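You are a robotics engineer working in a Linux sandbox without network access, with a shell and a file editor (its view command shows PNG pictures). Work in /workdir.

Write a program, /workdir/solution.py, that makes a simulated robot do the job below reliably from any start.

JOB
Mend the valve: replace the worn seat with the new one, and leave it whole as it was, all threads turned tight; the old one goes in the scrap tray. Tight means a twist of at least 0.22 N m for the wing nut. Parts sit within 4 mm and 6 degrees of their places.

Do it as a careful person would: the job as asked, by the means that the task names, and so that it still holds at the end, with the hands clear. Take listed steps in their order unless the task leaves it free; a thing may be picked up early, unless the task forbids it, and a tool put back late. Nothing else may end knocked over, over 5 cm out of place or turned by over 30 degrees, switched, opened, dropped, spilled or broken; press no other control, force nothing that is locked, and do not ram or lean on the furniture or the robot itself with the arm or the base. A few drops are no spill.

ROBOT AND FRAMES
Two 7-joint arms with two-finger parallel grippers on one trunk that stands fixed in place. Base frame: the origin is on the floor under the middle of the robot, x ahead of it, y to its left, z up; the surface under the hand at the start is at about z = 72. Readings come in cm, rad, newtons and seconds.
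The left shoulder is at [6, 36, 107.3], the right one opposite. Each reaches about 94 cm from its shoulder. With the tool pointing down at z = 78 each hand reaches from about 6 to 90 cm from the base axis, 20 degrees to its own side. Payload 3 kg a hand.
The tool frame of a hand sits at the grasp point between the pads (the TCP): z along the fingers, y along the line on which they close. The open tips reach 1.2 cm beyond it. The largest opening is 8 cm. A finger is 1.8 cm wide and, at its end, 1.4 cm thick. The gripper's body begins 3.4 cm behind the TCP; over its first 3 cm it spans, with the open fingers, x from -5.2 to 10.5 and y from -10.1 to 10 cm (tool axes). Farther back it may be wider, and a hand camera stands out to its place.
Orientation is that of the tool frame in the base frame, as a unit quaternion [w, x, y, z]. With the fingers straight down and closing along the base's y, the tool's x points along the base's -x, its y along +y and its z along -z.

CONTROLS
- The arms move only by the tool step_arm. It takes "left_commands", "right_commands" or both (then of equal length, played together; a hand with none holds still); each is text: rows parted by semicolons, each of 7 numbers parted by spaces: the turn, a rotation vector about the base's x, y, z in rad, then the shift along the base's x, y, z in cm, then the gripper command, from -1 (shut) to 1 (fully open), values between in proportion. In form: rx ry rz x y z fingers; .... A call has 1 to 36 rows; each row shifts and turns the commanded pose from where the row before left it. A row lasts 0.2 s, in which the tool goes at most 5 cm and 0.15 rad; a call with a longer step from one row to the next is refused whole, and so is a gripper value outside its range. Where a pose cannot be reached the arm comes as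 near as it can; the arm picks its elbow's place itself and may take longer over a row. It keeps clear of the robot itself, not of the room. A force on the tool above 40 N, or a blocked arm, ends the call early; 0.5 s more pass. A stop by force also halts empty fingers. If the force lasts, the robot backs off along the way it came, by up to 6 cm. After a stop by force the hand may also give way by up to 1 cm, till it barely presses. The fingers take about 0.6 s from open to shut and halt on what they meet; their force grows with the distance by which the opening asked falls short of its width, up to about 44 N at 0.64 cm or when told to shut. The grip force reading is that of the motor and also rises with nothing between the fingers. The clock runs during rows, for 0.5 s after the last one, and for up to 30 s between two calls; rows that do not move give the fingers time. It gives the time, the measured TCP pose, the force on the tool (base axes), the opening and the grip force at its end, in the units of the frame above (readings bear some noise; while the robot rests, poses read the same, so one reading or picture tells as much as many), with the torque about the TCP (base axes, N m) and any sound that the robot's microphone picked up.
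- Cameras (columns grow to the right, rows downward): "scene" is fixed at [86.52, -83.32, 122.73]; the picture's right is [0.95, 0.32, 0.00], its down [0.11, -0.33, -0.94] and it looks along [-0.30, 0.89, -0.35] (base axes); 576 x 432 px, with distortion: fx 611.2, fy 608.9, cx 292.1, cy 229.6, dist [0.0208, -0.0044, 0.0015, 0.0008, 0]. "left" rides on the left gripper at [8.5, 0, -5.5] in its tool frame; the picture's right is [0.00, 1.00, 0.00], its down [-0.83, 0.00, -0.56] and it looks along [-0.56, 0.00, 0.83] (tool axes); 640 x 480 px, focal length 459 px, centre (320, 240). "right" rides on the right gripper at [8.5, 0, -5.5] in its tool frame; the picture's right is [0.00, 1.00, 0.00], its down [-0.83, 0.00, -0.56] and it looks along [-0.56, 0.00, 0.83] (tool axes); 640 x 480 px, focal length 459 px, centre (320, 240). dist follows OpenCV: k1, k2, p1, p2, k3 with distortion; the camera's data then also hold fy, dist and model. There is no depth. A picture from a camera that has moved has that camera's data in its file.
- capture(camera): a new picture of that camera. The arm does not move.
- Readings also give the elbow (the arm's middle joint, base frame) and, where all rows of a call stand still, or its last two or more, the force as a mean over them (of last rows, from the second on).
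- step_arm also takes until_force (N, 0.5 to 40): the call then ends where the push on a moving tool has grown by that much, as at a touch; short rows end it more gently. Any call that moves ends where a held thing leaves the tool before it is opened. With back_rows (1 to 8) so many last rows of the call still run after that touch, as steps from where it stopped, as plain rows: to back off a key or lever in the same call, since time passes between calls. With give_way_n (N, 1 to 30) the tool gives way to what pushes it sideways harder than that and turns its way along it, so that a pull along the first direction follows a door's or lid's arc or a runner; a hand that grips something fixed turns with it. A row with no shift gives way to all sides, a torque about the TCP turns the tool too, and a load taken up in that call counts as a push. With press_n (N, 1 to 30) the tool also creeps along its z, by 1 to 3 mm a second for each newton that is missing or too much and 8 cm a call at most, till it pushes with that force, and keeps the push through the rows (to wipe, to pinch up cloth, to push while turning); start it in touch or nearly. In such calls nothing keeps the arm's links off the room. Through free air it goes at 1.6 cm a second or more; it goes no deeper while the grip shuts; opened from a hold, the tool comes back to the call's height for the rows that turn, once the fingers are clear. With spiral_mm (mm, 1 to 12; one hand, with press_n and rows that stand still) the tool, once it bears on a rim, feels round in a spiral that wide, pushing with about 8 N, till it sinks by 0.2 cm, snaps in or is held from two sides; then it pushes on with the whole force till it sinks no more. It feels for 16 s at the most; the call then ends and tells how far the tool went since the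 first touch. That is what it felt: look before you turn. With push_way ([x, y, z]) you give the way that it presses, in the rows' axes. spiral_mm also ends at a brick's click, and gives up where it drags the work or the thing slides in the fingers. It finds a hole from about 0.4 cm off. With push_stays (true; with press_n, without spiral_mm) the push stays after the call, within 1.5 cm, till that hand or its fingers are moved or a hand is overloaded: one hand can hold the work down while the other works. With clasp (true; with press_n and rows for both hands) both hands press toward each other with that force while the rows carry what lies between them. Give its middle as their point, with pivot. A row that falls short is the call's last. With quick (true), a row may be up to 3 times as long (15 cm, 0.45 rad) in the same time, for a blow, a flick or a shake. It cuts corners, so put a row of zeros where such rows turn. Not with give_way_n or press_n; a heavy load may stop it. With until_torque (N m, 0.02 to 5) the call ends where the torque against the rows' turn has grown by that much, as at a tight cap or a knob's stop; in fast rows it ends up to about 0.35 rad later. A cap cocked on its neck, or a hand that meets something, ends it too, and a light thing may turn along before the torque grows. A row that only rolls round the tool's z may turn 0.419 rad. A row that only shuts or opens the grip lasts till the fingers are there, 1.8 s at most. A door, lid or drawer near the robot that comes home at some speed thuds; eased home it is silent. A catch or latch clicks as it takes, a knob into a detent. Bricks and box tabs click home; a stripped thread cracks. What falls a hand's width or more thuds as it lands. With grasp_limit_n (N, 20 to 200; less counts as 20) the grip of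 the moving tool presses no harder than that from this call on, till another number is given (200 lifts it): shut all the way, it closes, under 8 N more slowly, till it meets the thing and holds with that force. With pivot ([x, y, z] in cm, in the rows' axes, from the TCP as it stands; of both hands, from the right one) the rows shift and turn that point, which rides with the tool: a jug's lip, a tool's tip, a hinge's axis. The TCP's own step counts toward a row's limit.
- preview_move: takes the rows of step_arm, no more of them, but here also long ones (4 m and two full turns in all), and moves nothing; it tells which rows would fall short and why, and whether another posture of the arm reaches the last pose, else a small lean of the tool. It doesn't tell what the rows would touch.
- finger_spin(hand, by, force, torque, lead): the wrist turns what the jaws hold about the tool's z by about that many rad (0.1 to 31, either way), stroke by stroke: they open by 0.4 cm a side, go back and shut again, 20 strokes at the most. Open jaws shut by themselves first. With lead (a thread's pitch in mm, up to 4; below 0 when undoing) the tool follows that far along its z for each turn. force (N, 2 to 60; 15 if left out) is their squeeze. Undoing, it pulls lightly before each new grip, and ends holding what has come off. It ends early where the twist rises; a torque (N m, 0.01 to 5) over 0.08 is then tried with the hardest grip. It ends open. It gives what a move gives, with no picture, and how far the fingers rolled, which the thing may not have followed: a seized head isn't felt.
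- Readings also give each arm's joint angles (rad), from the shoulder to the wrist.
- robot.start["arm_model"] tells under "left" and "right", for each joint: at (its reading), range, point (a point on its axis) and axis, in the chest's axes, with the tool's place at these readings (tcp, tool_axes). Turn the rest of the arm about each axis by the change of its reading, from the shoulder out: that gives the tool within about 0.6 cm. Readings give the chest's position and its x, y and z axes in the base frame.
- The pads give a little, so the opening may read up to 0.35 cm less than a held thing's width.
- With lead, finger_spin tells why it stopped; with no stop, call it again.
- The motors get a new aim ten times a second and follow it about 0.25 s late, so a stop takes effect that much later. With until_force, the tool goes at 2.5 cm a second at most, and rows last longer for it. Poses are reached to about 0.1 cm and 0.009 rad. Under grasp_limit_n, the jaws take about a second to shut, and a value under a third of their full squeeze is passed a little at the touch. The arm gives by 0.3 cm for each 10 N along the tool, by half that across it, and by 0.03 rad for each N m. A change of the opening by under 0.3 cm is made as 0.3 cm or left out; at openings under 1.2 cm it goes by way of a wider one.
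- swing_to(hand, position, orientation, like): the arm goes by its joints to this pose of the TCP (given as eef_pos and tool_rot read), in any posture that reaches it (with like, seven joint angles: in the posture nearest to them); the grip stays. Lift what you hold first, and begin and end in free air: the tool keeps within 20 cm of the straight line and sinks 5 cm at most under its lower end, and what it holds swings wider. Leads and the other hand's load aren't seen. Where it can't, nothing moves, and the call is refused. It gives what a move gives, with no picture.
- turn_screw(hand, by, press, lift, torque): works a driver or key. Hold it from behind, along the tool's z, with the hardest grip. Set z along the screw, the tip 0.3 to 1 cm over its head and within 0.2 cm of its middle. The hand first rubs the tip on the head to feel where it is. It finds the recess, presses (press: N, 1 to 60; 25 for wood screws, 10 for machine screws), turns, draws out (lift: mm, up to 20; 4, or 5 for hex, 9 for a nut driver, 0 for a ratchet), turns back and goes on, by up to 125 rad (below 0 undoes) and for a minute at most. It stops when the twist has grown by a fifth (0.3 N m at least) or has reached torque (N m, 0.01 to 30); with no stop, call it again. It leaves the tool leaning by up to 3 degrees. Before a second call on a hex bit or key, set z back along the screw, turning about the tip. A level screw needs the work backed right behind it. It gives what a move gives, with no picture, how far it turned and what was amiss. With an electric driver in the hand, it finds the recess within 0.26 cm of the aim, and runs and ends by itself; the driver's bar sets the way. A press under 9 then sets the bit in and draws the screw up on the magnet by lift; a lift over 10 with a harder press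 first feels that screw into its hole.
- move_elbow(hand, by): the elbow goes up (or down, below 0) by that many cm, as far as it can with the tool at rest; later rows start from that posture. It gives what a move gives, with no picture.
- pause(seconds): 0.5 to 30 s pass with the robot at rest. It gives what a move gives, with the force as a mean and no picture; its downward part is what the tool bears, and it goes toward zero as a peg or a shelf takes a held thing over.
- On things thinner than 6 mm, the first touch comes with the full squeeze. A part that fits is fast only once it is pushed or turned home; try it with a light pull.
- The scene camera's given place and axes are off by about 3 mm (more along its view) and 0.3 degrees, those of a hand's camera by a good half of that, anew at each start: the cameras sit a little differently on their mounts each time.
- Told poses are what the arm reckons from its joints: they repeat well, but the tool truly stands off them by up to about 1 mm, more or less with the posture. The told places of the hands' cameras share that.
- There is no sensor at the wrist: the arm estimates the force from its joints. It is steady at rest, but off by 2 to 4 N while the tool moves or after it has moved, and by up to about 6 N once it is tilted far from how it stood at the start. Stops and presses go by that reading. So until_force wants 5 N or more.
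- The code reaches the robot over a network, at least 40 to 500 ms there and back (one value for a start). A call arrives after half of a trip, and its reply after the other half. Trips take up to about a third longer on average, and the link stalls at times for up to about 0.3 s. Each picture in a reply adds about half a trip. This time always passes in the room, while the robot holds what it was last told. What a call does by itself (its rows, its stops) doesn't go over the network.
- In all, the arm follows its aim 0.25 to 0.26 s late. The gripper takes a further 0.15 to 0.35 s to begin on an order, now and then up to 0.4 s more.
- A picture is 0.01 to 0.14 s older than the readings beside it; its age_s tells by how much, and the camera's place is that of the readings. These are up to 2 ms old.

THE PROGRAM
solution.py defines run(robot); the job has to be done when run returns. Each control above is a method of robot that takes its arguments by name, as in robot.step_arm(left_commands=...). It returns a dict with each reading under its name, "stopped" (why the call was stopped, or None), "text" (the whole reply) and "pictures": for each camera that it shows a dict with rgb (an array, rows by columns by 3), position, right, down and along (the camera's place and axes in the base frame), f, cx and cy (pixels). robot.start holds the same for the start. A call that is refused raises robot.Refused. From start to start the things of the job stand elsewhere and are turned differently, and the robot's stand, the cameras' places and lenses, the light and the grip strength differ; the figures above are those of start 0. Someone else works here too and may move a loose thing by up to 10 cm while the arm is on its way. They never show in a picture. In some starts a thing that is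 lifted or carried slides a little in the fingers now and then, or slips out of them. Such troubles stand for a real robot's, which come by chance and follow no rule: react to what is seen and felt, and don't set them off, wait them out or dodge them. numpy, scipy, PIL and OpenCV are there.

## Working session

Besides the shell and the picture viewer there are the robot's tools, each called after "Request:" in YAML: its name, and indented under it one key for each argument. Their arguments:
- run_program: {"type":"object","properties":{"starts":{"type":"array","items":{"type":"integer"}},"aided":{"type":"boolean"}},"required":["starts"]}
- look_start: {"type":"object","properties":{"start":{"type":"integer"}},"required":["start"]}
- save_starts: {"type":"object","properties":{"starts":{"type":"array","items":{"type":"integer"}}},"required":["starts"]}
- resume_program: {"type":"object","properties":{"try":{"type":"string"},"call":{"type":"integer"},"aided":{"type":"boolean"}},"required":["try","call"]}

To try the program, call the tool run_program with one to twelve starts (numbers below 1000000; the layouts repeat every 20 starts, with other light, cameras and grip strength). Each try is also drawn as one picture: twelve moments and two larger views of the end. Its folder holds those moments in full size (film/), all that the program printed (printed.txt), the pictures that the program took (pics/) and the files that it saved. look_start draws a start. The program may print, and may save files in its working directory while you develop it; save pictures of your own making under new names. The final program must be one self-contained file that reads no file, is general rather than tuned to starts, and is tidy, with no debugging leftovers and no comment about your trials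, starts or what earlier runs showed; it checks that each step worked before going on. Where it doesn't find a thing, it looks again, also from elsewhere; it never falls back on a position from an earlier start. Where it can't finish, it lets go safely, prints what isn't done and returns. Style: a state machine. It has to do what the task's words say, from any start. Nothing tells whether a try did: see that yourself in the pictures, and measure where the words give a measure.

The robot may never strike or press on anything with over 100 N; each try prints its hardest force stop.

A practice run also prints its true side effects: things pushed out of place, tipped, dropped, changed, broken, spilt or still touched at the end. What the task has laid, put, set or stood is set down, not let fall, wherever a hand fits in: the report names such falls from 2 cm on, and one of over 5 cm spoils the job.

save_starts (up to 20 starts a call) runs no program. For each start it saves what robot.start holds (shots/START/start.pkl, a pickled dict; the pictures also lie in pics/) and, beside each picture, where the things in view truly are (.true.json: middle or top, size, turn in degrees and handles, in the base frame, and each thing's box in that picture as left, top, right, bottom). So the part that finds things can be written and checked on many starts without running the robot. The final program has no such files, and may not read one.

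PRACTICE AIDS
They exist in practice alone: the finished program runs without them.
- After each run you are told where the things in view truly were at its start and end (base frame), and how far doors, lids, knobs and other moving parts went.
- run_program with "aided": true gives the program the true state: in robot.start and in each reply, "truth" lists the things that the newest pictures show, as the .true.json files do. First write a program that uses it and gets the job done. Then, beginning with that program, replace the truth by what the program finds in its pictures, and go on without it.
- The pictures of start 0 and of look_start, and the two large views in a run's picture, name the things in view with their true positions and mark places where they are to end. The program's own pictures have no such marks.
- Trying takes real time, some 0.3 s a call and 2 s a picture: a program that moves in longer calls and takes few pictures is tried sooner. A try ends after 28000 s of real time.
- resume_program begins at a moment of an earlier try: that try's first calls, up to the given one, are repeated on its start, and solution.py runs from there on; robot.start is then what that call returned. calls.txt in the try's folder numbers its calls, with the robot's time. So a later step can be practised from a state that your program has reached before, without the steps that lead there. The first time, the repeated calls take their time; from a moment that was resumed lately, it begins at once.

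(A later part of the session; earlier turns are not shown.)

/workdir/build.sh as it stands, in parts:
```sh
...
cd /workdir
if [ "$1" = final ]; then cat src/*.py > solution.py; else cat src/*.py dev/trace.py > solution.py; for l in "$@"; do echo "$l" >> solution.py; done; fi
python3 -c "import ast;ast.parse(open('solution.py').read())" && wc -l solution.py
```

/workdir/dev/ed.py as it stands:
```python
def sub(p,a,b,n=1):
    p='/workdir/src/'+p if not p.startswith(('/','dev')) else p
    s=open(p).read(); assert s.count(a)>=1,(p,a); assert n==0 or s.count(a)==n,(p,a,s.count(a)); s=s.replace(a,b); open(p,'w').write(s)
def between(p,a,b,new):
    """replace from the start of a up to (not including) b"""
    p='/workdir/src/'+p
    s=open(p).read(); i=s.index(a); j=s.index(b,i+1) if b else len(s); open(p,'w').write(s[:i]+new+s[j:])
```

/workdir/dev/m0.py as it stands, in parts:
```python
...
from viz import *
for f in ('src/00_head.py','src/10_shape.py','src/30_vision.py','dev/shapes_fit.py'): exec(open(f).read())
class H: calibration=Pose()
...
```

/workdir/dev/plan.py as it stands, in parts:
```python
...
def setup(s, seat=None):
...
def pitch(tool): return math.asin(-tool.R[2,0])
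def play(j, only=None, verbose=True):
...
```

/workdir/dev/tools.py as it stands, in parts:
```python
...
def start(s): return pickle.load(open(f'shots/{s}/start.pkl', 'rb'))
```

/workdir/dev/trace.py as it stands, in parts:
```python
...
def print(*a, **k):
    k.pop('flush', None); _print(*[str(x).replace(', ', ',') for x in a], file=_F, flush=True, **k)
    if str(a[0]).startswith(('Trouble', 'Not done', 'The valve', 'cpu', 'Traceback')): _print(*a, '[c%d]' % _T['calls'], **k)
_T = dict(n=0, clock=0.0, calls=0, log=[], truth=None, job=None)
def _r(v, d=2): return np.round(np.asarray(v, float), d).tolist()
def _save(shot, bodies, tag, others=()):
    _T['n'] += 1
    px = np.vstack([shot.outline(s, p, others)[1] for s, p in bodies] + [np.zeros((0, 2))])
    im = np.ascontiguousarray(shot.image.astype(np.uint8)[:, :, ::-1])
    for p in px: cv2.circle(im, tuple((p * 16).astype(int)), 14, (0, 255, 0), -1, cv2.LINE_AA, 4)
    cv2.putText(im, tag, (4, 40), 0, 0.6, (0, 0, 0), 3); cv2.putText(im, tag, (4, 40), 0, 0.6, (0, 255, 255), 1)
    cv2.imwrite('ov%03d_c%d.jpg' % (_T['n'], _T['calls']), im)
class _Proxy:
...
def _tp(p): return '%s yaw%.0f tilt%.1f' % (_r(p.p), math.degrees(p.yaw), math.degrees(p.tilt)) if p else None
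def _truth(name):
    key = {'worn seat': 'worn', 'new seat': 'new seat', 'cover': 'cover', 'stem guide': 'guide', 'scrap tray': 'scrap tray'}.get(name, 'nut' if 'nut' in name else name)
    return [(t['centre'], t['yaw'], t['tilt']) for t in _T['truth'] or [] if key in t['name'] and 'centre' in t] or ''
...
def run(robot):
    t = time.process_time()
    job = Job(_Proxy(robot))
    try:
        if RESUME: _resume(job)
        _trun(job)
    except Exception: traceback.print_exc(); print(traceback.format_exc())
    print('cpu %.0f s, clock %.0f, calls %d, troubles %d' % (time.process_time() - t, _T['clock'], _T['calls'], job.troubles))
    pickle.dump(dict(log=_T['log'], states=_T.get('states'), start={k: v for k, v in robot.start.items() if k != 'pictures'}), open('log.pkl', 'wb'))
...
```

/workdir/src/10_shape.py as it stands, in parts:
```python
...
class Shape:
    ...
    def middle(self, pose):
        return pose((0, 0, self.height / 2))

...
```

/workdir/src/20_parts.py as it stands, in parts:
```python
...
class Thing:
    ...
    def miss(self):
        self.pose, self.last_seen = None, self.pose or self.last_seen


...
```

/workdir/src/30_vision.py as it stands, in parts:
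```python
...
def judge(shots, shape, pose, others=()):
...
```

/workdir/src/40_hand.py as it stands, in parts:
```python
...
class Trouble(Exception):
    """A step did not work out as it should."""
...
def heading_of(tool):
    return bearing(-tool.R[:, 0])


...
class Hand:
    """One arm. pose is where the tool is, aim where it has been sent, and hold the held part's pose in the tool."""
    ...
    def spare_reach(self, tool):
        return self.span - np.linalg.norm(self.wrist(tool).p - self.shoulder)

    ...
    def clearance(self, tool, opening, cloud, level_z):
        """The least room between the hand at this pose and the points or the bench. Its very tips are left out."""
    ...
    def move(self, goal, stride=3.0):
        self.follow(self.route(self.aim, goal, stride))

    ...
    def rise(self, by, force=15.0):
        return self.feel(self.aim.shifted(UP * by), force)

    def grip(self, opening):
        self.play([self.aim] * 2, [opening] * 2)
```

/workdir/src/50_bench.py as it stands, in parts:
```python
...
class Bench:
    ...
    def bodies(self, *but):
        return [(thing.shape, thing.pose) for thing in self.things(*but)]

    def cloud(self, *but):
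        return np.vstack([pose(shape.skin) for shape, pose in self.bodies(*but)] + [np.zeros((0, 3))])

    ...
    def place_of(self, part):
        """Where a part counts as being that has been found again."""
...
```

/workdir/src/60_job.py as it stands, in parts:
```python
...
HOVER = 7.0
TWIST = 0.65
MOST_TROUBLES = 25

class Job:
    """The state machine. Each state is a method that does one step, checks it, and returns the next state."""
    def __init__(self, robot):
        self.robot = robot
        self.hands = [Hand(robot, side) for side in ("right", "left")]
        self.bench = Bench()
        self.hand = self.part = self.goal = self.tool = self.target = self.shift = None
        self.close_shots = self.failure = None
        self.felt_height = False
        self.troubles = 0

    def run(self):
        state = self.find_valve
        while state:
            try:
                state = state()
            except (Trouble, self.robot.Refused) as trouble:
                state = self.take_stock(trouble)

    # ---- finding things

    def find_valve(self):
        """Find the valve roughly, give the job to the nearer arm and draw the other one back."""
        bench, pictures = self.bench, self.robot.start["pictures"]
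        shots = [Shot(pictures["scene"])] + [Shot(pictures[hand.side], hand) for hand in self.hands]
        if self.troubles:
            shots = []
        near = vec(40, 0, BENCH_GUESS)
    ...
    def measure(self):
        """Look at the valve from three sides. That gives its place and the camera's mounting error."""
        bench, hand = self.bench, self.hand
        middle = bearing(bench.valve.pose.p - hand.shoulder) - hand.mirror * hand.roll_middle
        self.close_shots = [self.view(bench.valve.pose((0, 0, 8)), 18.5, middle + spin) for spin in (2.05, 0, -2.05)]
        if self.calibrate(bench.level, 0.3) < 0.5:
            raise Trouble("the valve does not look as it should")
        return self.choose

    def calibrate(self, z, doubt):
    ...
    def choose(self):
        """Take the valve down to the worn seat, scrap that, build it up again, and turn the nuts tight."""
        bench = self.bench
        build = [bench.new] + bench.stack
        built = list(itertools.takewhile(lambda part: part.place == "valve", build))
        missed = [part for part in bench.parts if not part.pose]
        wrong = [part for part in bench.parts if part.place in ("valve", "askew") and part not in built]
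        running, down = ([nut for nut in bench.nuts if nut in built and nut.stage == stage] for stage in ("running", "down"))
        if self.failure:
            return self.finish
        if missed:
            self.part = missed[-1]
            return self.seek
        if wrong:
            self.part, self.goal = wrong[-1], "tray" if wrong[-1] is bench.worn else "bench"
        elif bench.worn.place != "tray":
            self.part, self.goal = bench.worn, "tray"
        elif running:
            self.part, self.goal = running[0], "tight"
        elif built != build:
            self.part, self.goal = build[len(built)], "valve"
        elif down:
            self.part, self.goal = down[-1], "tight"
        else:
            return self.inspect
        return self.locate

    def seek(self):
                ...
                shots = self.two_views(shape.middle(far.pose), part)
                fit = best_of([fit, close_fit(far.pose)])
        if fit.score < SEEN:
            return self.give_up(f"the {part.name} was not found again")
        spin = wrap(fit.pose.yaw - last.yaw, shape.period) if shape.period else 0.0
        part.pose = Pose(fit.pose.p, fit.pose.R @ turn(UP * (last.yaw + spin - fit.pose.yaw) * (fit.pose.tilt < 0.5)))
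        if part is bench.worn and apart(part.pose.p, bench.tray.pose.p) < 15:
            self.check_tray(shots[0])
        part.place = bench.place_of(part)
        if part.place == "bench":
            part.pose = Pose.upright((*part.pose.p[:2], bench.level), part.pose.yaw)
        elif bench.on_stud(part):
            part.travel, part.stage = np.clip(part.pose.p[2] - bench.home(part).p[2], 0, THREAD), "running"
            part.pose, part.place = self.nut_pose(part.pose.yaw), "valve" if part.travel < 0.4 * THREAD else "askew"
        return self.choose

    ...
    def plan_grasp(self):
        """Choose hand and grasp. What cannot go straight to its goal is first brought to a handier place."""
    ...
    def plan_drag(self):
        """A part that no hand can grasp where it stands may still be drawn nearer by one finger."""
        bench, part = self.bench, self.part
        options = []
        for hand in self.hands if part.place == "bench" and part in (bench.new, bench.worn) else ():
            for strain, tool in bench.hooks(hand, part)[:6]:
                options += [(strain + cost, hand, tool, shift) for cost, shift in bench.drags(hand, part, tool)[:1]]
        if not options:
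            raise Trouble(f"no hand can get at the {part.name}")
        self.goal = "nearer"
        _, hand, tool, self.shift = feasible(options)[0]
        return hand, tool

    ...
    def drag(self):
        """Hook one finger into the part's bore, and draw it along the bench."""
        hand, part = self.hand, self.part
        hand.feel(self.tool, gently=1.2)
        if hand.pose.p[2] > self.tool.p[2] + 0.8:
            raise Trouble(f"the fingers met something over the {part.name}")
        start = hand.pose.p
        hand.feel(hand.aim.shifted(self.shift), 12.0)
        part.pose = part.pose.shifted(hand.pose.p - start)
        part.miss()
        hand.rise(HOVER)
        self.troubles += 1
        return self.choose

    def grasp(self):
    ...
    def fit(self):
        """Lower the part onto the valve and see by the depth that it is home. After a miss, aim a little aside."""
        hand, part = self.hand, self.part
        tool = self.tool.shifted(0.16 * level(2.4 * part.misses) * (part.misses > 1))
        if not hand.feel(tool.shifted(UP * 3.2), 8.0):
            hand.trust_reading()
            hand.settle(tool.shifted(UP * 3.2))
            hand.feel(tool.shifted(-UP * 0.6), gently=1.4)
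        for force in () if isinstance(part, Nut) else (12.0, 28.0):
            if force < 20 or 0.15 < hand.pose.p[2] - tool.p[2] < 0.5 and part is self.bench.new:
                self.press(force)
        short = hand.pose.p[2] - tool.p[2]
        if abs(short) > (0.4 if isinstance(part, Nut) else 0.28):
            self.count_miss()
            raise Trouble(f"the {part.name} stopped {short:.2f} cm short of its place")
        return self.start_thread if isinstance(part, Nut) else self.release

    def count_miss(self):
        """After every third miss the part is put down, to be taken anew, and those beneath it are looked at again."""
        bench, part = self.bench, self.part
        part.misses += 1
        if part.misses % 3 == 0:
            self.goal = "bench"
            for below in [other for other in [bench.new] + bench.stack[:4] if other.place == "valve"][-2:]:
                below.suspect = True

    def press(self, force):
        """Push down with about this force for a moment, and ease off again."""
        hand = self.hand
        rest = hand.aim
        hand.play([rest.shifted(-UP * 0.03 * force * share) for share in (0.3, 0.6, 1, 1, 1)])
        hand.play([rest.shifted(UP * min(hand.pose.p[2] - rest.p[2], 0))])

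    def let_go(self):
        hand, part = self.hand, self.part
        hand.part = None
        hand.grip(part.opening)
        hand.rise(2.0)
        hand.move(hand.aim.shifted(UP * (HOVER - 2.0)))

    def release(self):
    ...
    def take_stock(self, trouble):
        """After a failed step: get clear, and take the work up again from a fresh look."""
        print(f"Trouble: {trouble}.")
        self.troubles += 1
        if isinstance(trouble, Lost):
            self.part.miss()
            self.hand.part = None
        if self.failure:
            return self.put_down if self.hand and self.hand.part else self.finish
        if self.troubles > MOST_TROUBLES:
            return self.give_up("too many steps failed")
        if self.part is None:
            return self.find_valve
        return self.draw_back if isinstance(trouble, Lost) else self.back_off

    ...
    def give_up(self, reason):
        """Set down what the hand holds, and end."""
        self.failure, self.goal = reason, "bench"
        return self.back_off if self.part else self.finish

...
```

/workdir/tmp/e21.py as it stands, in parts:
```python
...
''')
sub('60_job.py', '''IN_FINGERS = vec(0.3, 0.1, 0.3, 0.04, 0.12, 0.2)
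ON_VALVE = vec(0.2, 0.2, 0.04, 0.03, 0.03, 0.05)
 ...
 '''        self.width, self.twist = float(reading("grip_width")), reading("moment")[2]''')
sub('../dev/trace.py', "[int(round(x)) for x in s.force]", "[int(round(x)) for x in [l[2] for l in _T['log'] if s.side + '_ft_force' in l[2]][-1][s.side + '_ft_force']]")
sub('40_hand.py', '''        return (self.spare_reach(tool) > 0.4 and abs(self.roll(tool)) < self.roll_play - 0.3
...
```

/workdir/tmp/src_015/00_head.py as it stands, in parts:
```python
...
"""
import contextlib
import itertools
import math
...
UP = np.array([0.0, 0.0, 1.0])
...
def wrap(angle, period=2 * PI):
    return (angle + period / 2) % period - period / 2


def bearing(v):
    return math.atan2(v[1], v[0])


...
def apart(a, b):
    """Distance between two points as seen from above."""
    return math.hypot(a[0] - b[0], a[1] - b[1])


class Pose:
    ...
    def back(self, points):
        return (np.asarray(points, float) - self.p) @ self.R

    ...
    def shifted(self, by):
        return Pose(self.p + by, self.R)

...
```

```bash
cd /workdir && cat > tmp/e22.py <<'EOF'
import sys; sys.path.insert(0,'dev')
from ed import *
sub('00_head.py','import contextlib\n','import collections\nimport contextlib\n')
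sub('60_job.py', 'MOST_TROUBLES = 25', 'MOST_STEPS, MOST_REPEATS = 900, 7')
between('60_job.py', '        self.felt_height = False', '    # ---- finding things', '''        self.felt_height = self.recheck = False
        self.troubles = collections.Counter()

    def run(self):
        state, steps = self.find_valve, 0
        while state:
            steps += 1
            try:
                state = self.give_up("the work does not come to an end") if steps == MOST_STEPS else state()
            except (Trouble, self.robot.Refused) as trouble:
                state = self.take_stock(trouble)

''')
sub('60_job.py', '''        missed = [part for part in bench.parts if not part.pose]
''', '''        if self.recheck and all(part.pose and part.place != "askew" for part in bench.parts):
            self.recheck = False
            for part in [part for part in built if part not in bench.nuts][-1:]:
                part.miss()
        missed = [part for part in bench.parts if not part.pose]
''')
sub('60_job.py', '''        part.place = bench.place_of(part)
''', '''        part.place = bench.place_of(part)
        self.recheck |= part.place == "askew" and apart(part.pose.p, bench.valve.pose.p) < 5
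''')
between('60_job.py', '    def count_miss(self)', '    def press(self', '''    def count_miss(self):
        """After every third miss the part is put down, to be taken anew, and the one beneath is looked at again."""
        self.part.misses += 1
        if self.part.misses % 3 == 0:
            self.goal, self.recheck = "bench", True

''')
sub('60_job.py', 'stopped {short:.2f} cm short of its place', 'does not go home')
sub('60_job.py', '''        self.troubles += 1
        return self.choose
''', '''        return self.choose
''')
sub('60_job.py', '''        if not options:
            raise Trouble(f"no hand can''', '''        if not options:
            part.miss()
            raise Trouble(f"no hand can''')
sub('60_job.py', '''        self.troubles += 1
        if isinstance''', '''        self.troubles[str(trouble)] += 1
        if isinstance''')
sub('60_job.py', '''        if self.troubles > MOST_TROUBLES:
            return self.give_up("too many steps failed")''', '''        if self.troubles[str(trouble)] >= MOST_REPEATS:
            return self.give_up(f"again and again, {trouble}")''')
sub('60_job.py', '''        hand.grip(part.opening)
        hand.rise(2.0)
        hand.move(hand.aim.shifted(UP * (HOVER - 2.0)))
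''', '''        hand.grip(max(hand.opening, part.opening))
        if hand.aim.p[2] < self.bench.level + 18:
            hand.rise(2.0)
            hand.move(hand.aim.shifted(UP * (HOVER - 2.0)))
''')
sub('../dev/trace.py', "job.troubles))", "sum(job.troubles.values())))")
s=open('dev/trace.py').read()
s+='''
# ---- made slips
DROPS = None   # dict(p=chance for each first carry, seed=..., parts=names or None, rows=(a, b))
_follow = Hand.follow
def _dfollow(s, path, opening=None):
    if DROPS and s.part and len(path) > 4:
        job = _T['job']; key = (s.part.name, job.goal, s.part in _T.setdefault('out', set()) and job.goal == 'bench')
        rng = _T.setdefault('rng', np.random.default_rng(DROPS['seed'] + int(abs(job.robot.start['right_eef_pos'][0]) * 100 + job.robot.start['pictures']['scene']['f'] * 100)))
        if key[:2] not in _T.setdefault('seen', set()):
            _T['seen'].add(key[:2])
            if rng.random() < DROPS['p'] and any(n in s.part.name for n in DROPS.get('parts') or ['']) and job.goal in DROPS.get('goals', [job.goal]):
                lo, hi = DROPS.get('rows', (0, 9)); k = int(rng.integers(lo, hi + 1))
                k = min(k, len(path) - 1) if k >= 0 else max(len(path) + k, 0)
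                print('Made slip: %s to %s at row %d of %d, foot %s' % (s.part.name, job.goal, k, len(path), _r(job.bench.valve.pose.back((path[k] * s.hold).p), 1)))
                p = (path + [path[-1]] * 3)[:k + 3]
                s.play(p, [0.0] * k + [s.part.width + 0.9] * 3)
                s.play([s.aim] * 3, [0.0] * 3)
    return _follow(s, path, opening)
Hand.follow = _dfollow
_seek = Job.seek
def seek(s):
    t = time.process_time(); r = _seek(s); p = s.part
    print('Found: %s %s %s uvz%s cpu%.0f' % (p.name, p.place if p.pose else 'NOWHERE', _tp(p.pose), _r(s.bench.valve.pose.back(p.pose.p), 1) if p.pose else '', time.process_time() - t), _r(p.shape.middle(p.pose), 1) if p.pose else '', _truth(p.name))
    if p.pose:
        for x in _T['two']: _save(x, [(p.shape, p.pose)], 'seek %s %.2f' % (p.name, judge(_T['two'], p.shape, p.pose, s.bench.bodies(p)).score))
        print('    seek score %.2f' % judge(_T['two'], p.shape, p.pose, s.bench.bodies(p)).score)
    return r
Job.seek = seek
_two = Job.two_views
def _ttwo(s, *a):
    _T['two'] = _two(s, *a); return _T['two']
Job.two_views = _ttwo
'''
s=s.replace("    job = Job(_Proxy(robot))\n","    job = _T['job'] = Job(_Proxy(robot))\n")
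s=s.replace("if str(a[0]).startswith(('Trouble', 'Not done',", "if str(a[0]).startswith(('Not done',")
open('dev/trace.py','w').write(s)
EOF
python3 tmp/e22.py && ./build.sh && time python3 dev/plan.py 1 0 3 9 16 6 2>&1 | tail; cat > tmp/l7b.py <<'EOF'
import sys; sys.argv=['x']; exec(open('dev/plan.py').read().split("if __name__")[0])
for S,uv in ((7,None),(7,(0,12)),(7,(-2,10)),(7,(2,8)),(7,(12,6)),(3,(0,8))):
    j=setup(S,uv); b=j.bench
    for p in b.stack+[b.worn]: p.pose=None; p.place='bench'
    j.part=part=b.new; j.goal='valve'; t=time.time()
    for k in range(3):
        try: hand,tool=j.plan_grasp()
        except Trouble as e: print(S,uv,e); break
        print(S,uv,j.goal,hand.side,'pitch %.2f head %.2f spare %.1f clr %.1f'%(pitch(tool),wrap(heading_of(tool)-bearing(tool.p-hand.shoulder)),hand.spare_reach(tool),hand.clearance(tool,8,b.cloud(part),72)), np.round(j.shift@b.valve.pose.R,1) if j.goal=='nearer' else '', '%.0fs'%(time.time()-t))
        if j.goal!='nearer': break
        part.pose=part.pose.shifted(j.shift); j.goal='valve'
EOF
python3 tmp/l7b.py
```

```text
1978 solution.py
0 1s 
3 1s 
9 1s 
16 1s 
6 1s 
7 None nearer left pitch -0.50 head -2.38 spare 1.1 clr 1.6 [-7.5  0.   0. ] 3s
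7 None bench right pitch -0.35 head -3.11 spare 1.6 clr 1.5  3s
7 (0, 12) nearer left pitch -0.35 head -2.22 spare 2.5 clr 2.8 [-9.  0.  0.] 12s
7 (0, 12) bench left pitch -0.00 head 0.91 spare 3.4 clr 2.3  12s
7 (-2, 10) bench right pitch -0.20 head -3.08 spare 0.5 clr 0.7  0s
7 (2, 8) nearer left pitch -0.35 head -2.53 spare 2.2 clr 0.6 [-8.3  3.4  0. ] 5s
7 (2, 8) bench left pitch -0.20 head -2.03 spare 2.7 clr 2.1  5s
7 (12, 6) nearer right pitch 0.25 head -0.23 spare 0.6 clr 0.5 [ 6.4 -6.4  0. ] 1s
7 (12, 6) bench right pitch 0.20 head -0.36 spare 0.5 clr 2.2  1s
3 (0, 8) bench left pitch -0.00 head 1.16 spare 1.2 clr 1.2  0s
real	0m7.344s
user	0m7.408s
sys	0m0.080s
```

```bash
cd /workdir && ls && wc -l src/*.py && cat build.sh && cat src/00_head.py src/10_shape.py src/20_parts.py
```

```text
build.sh
dev
pics
runs
shots
solution.py
src
start0
tmp
   97 src/00_head.py
  146 src/10_shape.py
  162 src/20_parts.py
  321 src/30_vision.py
  183 src/40_hand.py
  221 src/50_bench.py
  694 src/60_job.py
 1824 total
#!/bin/bash
# build.sh [final] | [extra python line ...]
cd /workdir
if [ "$1" = final ]; then cat src/*.py > solution.py; else cat src/*.py dev/trace.py > solution.py; for l in "$@"; do echo "$l" >> solution.py; done; fi
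python3 -c "import ast;ast.parse(open('solution.py').read())" && wc -l solution.py
"""Mend the valve: take it apart, scrap the worn seat, fit the new one, and build it up again.

Every part is known by its shape. Its pose, on the bench, on the valve or in the fingers, comes
from fitting the outline of that shape to the edges in the hand camera's pictures.
Lengths are in cm, angles in rad, forces in N.
"""
import collections
import contextlib
import itertools
import math

import cv2
import numpy as np
from scipy import ndimage
from scipy.spatial.transform import Rotation

PI = math.pi
UP = np.array([0.0, 0.0, 1.0])


# ---------------------------------------------------------------------------------- geometry

def vec(*values):
    return np.array(values, float)


def turn(rotvec):
    return Rotation.from_rotvec(rotvec).as_matrix()


def rotvec(matrix):
    return Rotation.from_matrix(matrix).as_rotvec()


def unit(v):
    return v / np.maximum(np.linalg.norm(v, axis=-1, keepdims=True), 1e-9)


def wrap(angle, period=2 * PI):
    return (angle + period / 2) % period - period / 2


def bearing(v):
    return math.atan2(v[1], v[0])


def level(angle):
    return vec(math.cos(angle), math.sin(angle), 0.0)


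def ring(count):
    """So many level unit vectors, evenly spread."""
    return np.array([level(2 * PI * k / count) for k in range(count)])


def apart(a, b):
    """Distance between two points as seen from above."""
    return math.hypot(a[0] - b[0], a[1] - b[1])


class Pose:
    """A rigid placement: calling it maps local points outward, back() maps them inward."""

    def __init__(self, p=(0, 0, 0), R=None):
        self.p = np.array(p, float)
        self.R = np.eye(3) if R is None else R

    @staticmethod
    def upright(p, yaw=0.0):
        return Pose(p, turn(UP * yaw))

    def __call__(self, points):
        return np.asarray(points, float) @ self.R.T + self.p

    def back(self, points):
        return (np.asarray(points, float) - self.p) @ self.R

    def __mul__(self, other):
        return Pose(self(other.p), self.R @ other.R)

    def inverse(self):
        return Pose(-self.p @ self.R, self.R.T)

    def shifted(self, by):
        return Pose(self.p + by, self.R)

    def turned(self, by, about):
        R = turn(by)
        return Pose(about + R @ (self.p - about), R @ self.R)

    @property
    def yaw(self):
        return bearing(self.R[:, 0])

    @property
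    def tilt(self):
        return math.acos(np.clip(self.R[2, 2], -1, 1))


# ------------------------------------------------------------------------------------ shapes

GREY, ORANGE, RED, BLUE, ANY = range(5)


class Shape:
    """Solids (upright tubes and convex blocks) that hide things, edges that show, and painted skin points.

    period is the turn about z after which it looks the same, 0 if it is round; cue is its telltale paint;
    tumbles are the tilts at which it comes to rest when it topples.
    """

    SKIN = 0.04

    def __init__(self, gap, period=0.0, cue=GREY, tumbles=()):
        self.gap, self.period, self.cue, self.paint, self.tumbles = gap, period, cue, cue, tumbles
        self.tubes, self.blocks = [], []
        self.points, self.tangents, self.facings, self.skin = np.zeros((4, 0, 3))
        self.bulges, self.paints = np.zeros(0), np.zeros(0, int)

    @property
    def radius(self):
        return np.hypot(*self.skin[:, :2].T).max()

    @property
    def height(self):
        return self.skin[:, 2].max()

    def middle(self, pose):
        return pose((0, 0, self.height / 2))

    def lowest(self, pose):
        return pose(self.skin)[:, 2].min()

    def resting(self, R, point):
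        """The pose, so turned, whose middle is over the point and whose lowest part is on the point's level."""
        pose = Pose(point, R)
        return pose.shifted(point - vec(*self.middle(pose)[:2], self.lowest(pose)))

    def _edge(self, points, tangents, bulge=0.0, facing=(0, 0, 0)):
        """With a bulge, the edge is the limb of a rod about the points; with facing, of a quarter rod."""
        for b in (bulge, -bulge) if bulge else (0.0,):
            self.points = np.vstack([self.points, points])
            self.tangents = np.vstack([self.tangents, tangents])
            self.facings = np.vstack([self.facings, np.tile(unit(vec(*facing)), (len(points), 1))])
            self.bulges = np.append(self.bulges, np.full(len(points), b))

    def _coat(self, points):
        self.skin = np.vstack([self.skin, points])
        self.paints = np.append(self.paints, np.full(len(points), self.paint))

    def _between(self, a, b):
        return np.linspace(a, b, math.ceil(np.max(np.linalg.norm(np.atleast_2d(b - a), axis=1)) / (2.5 * self.gap)) + 1)

    def line(self, a, b, bulge=0.0, facing=(0, 0, 0)):
        a, b = vec(*a), vec(*b)
        n = max(1, round(np.linalg.norm(b - a) / self.gap))
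        self._edge(a + np.outer((np.arange(n) + 0.5) / n, b - a), np.tile(unit(b - a), (n, 1)), bulge, facing)

    def circle(self, r, z, x=0.0, y=0.0):
        out = ring(max(12, round(2 * PI * r / self.gap)))
        self._edge(r * out + (x, y, z), np.cross(UP, out))

    def tube(self, r, z0, z1, bore=0.0, x=0.0, limbs=True):
        self.tubes.append((x, bore, r, z0, z1))
        if limbs:
            self.line((x, 0, z0), (x, 0, z1), r)
        out = ring(max(6, round(2.5 * r / self.gap)))
        for z in self._between(z0, z1):
            self._coat(r * out + (x, 0, z))
        self._coat((r + bore) / 2 * out + (x, 0, z1))

    def prism(self, corners, through, edges=None):
        """A convex face swept along a vector; edges names the face's sides that show."""
        corners, through = np.array(corners, float), vec(*through)
        ends = np.roll(corners, -1, 0)
        normals = unit(np.cross(ends - corners, through))
        normals *= np.sign(np.sum(normals * (corners - corners.mean(0)), 1))[:, None]
        normals = np.vstack([normals, -unit(through), unit(through)])
        self.blocks.append((normals, np.sum(normals * np.vstack([corners, corners[0], corners[0] + through]), 1)))
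        for i in range(len(corners)) if edges is None else edges:
            self.line(corners[i], ends[i])
            self.line(corners[i] + through, ends[i] + through)
        rim = np.vstack([self._between(a, b)[:-1] for a, b in zip(corners, ends)])
        self._coat(np.vstack(self._between(rim, rim + through)))
        if len(corners) == 4:
            self._coat(np.vstack(self._between(self._between(*corners[:2]), self._between(*corners[:1:-1]))) + through)

    def box(self, x, y, z, edges=None):
        self.prism([(x[0], y[0], z[0]), (x[1], y[0], z[0]), (x[1], y[1], z[0]), (x[0], y[1], z[0])],
                   (0, 0, z[1] - z[0]), edges)

    def slab(self, x, y, z0, z1, r):
        """A plate of these half sizes whose edges are rounded by r."""
        self.box((0.3 * r - x, x - 0.3 * r), (0.3 * r - y, y - 0.3 * r), (z0 + 0.3 * r, z1 - 0.3 * r), ())
        for z, up in ((z0 + r, -1), (z1 - r, 1)):
            for s in (-1, 1):
                self.line((0.5 - x, s * (y - r), z), (x - 0.5, s * (y - r), z), r, (0, s, up))
                self.line((s * (x - r), 0.5 - y, z), (s * (x - r), y - 0.5, z), r, (s, 0, up))

    def stack(self, other, z):
        """Take in another shape, standing at this height."""
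        self.tubes += [(x, bore, r, z0 + z, z1 + z) for x, bore, r, z0, z1 in other.tubes]
        self.blocks += [(normals, offsets + normals[:, 2] * z) for normals, offsets in other.blocks]
        for name in ("points", "skin", "tangents", "facings", "bulges", "paints"):
            more = getattr(other, name) + UP * z if name in ("points", "skin") else getattr(other, name)
            setattr(self, name, np.concatenate([getattr(self, name), more]))

    def hides(self, points, eye):
        """Which points have a solid of this shape between them and the eye."""
        ray = eye - points
        ray[np.abs(ray) < 1e-9] = 1e-9
        hidden = np.zeros(len(points), bool)
        for normals, offsets in self.blocks:
            rate = ray @ normals.T
            t = (offsets - self.SKIN - points @ normals.T) / np.where(np.abs(rate) < 1e-9, 1e-9, rate)
            enter = np.where(rate <= -1e-9, t, 0).max(1).clip(0)
            hidden |= enter < np.where(rate > -1e-9, t, 1).min(1)
        flat = np.sum(ray[:, :2] ** 2, 1)
        for x, bore, r, z0, z1 in self.tubes:
            rel = points[:, :2] - (x, 0)
            mid = -np.sum(rel * ray[:, :2], 1) / flat
            miss = np.sum(rel ** 2, 1) - mid ** 2 * flat
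            half = np.sqrt(np.maximum((r - self.SKIN) ** 2 - miss, 0) / flat)
            ta, tb = (z0 + self.SKIN - points[:, 2]) / ray[:, 2], (z1 - self.SKIN - points[:, 2]) / ray[:, 2]
            enter = np.maximum(np.minimum(ta, tb), mid - half).clip(0)
            leave = np.minimum(np.minimum(np.maximum(ta, tb), mid + half), 1)
            hit = enter < leave
            if bore:
                half = np.sqrt(np.maximum((bore + self.SKIN) ** 2 - miss, 0) / flat)
                hit &= (enter < mid - half) | (leave > mid + half)
            hidden |= hit
        return hidden

    def outline(self, eye):
        """The edge points that can be seen from the eye, and their tangents. Foreshortened edges are thinned out."""
        side = np.cross(self.tangents, eye - self.points)
        sine = (self.bulges / np.maximum(np.linalg.norm(side, axis=1), 1e-6)).clip(-1, 1)[:, None]
        out = self.bulges[:, None] * (np.sqrt(1 - sine ** 2) * unit(side) + sine * np.cross(unit(side), self.tangents))
        points = self.points + out
        shown = np.sum((unit(out) - 0.7 * self.facings) * self.facings, 1) >= 0
        shown &= np.linalg.norm(side, axis=1) > np.linalg.norm(eye - points, axis=1) * (0.618 * np.arange(len(side)) % 0.8)
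        shown &= ~self.hides(points, eye)
        return points[shown], self.tangents[shown]


# ------------------------------------------------------------------------------------- things

STUD, STUD_TOP = 6.6, 12.15
PITCH, THREAD = 0.125, 0.8
TRAY_FLOOR = 0.4


def body_shape():
    s = Shape(0.3, PI, ORANGE)
    s.slab(8.0, 3.1, 3.5, 4.5, 0.37)
    s.tube(2.6, 0.59, 3.5)
    s.circle(2.6, 0.59)
    s.paint = GREY
    s.slab(8.43, 4.43, 0, 0.59, 0.1)
    for side in (-1, 1):
        s.tube(0.4, 4.5, STUD_TOP - 0.1, x=side * STUD)
        s.circle(0.3, STUD_TOP, side * STUD)
        s.circle(0.32, 0.69, side * 7.23, 3.3)
        s.circle(0.32, 0.69, side * 7.23, -3.3)
    s.paint = ANY
    s.box((-1.3, 1.3), (-5.2, 5.2), (0.8, 3.4), ())
    s.tube(1.0, 4.5, 4.8, limbs=False)
    s.circle(1.0, 4.5)
    return s


def seat_shape(paint):
    s = Shape(0.2, cue=paint)
    s.tube(2.1, 0, 1.4, 1.09)
    s.tube(1.9, 1.4, 1.6, 1.29, limbs=False)
    for r, z in ((2.1, 0.03), (2.1, 1.4), (1.9, 1.6), (1.29, 1.6), (1.09, 1.4)):
        s.circle(r, z)
    return s


def poppet_shape():
    s = Shape(0.2, cue=RED, tumbles=(1.8, 0.85))
    s.tube(1.7, 0.8, 1.41)
    s.paint = GREY
    s.tube(1.0, 0, 0.8)
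    s.tube(0.6, 1.75, 6.0)
    s.tube(0.4, 1.41, 6.4, limbs=False)
    for r, z in ((1.7, 0.8), (1.7, 1.41), (0.6, 1.75), (0.4, 6.4)):
        s.circle(r, z)
    return s


def barrel_shape():
    s = Shape(0.25, cue=ORANGE, tumbles=(PI / 2,))
    s.tube(2.8, 0, 5, 2.37)
    for r, z in ((2.8, 0), (2.8, 5), (2.37, 5)):
        s.circle(r, z)
    return s


def guide_shape():
    s = Shape(0.25, PI / 2, ORANGE)
    for out in ring(4):
        for side in (-0.15, 0.15):
            s.line(*(r * out + side * np.cross(UP, out) + 1.3 * UP for r in (1.1, 1.6)))
    s.tube(2.15, 0, 0.5, 1.61, limbs=False)
    s.tube(2.8, 0.5, 1.3, 1.61)
    s.tube(1.1, 0.5, 2.1, 0.76, limbs=False)
    for r, z in ((2.8, 0.5), (2.8, 1.3), (1.61, 1.3), (1.1, 2.1), (0.76, 2.1)):
        s.circle(r, z)
    return s


def cover_shape():
    s = Shape(0.3, PI)
    s.box((-8, 8), (-2.8, 2.8), (0, 0.8))
    s.tube(1.75, 0.8, 2.8, 1.34)
    s.tube(1.81, 2.8, 5.0, 1.34)
    s.tube(1.7, 5.0, 5.2, 1.34, limbs=False)
    for r, z, x in ((1.75, 0.8, 0), (1.7, 5.2, 0), (1.34, 5.2, 0), (0.56, 0.8, STUD), (0.56, 0.8, -STUD)):
        s.circle(r, z, x)
    return s


def nut_shape():
    s = Shape(0.15, PI, tumbles=(PI / 2,))
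    s.tube(0.9, 0, 1.27, 0.45)
    for r, z in ((0.9, 0), (0.9, 1.27), (0.45, 1.27)):
        s.circle(r, z)
    wing = ((0.8, 0.39), (1.32, 0.39), (2.19, 1.73), (1.85, 2.55), (1.63, 2.55), (0.74, 1.32))
    for side in (-1, 1):
        s.prism([(side * x, -0.15, z) for x, z in wing], (0, 0.3, 0), range(5))
    return s


def tray_shape():
    s = Shape(0.4, PI, RED)
    s.box((-4.6, 4.6), (-5.6, 5.6), (0, TRAY_FLOOR), ())
    for k in (-1, 1):
        s.box((-4.2, 4.2), (k * 5.7, k * 6.0), (0, 2.5), ())
        s.box((k * 4.7, k * 5.0), (-5.2, 5.2), (0, 2.5), ())
        for inset, z in ((0, 0.1), (0, 2.45), (0.3, 2.45)):
            s.line((-3.9, k * (6 - inset), z), (3.9, k * (6 - inset), z))
            s.line((k * (5 - inset), -4.9, z), (k * (5 - inset), 4.9, z))
    return s


def leaflet_shape():
    """A board that leans back; the origin is the middle of its foot."""
    s = Shape(0.7, 2 * PI, ANY)

    def at(x, up):
        return x, 0.5 * up, 0.15 + 0.866 * up

    s.prism([at(x, up) + vec(0, 0.26, -0.15) for x, up in ((-21, 0), (21, 0), (21, 30), (-21, 30))], (0, -0.26, 0.15))
    s.box((-21, 21), (0.5, 19.3), (0, 0.2), ())
    for x0, x1, low, high in ((-20.2, 20.2, 0.9, 9.65), (-20.2, 0, 18.4, 27.2), (4.5, 16.1, 1.25, 7.3)):
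        for a, b in (((x0, low), (x1, low)), ((x0, high), (x1, high)), ((x0, low), (x0, high)), ((x1, low), (x1, high))):
            s.line(at(*a), at(*b))
    s.line(at(0, 0.9), at(0, 18.4))
    return s


def finger_shape(width):
    s = Shape(1.0)
    for side in (-1, 1):
        profile = ((0.05, 1.3), (1.5, 1.3), (2.8, -2), (2.8, -6), (0.05, -6))
        s.prism([(-1.1, side * (width / 2 + y), z) for y, z in profile], (2.2, 0, 0), ())
    return s


class Thing:
    """Something on the bench. Once it is missed, its pose is None and last_seen tells where it was."""

    def __init__(self, name, shape):
        self.name, self.shape = name, shape
        self.pose = self.last_seen = None

    def miss(self):
        self.pose, self.last_seen = None, self.pose or self.last_seen


class Part(Thing):
    """A loose part. home is its foot in the valve's frame, grip the height of the grasp over its foot,
    width what the pads meet there, and jaw the line in its frame on which they close if only one will do.
    Its place is "valve", "bench", "tray", "hand" or "askew", which is anywhere and anyhow else."""

    def __init__(self, name, shape, home, grip, width, jaw=None):
        super().__init__(name, shape)
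        self.home, self.grip, self.width, self.jaw = Pose(home), grip, width, jaw
        self.place = "valve"
        self.misses = 0

    @property
    def opening(self):
        return self.width + 1.4


class Nut(Part):
    """travel is how far it stands over the cover and twist what it was last turned tight with.
    On its stud, its stage is "running", "down" or "tight"."""

    def __init__(self, name, side):
        super().__init__(name, nut_shape(), (side * STUD, 0, 11.1), 1.45, 1.7, jaw=(0, 1, 0))
        self.travel, self.twist, self.stage = 0.0, 0.0, "tight"
```

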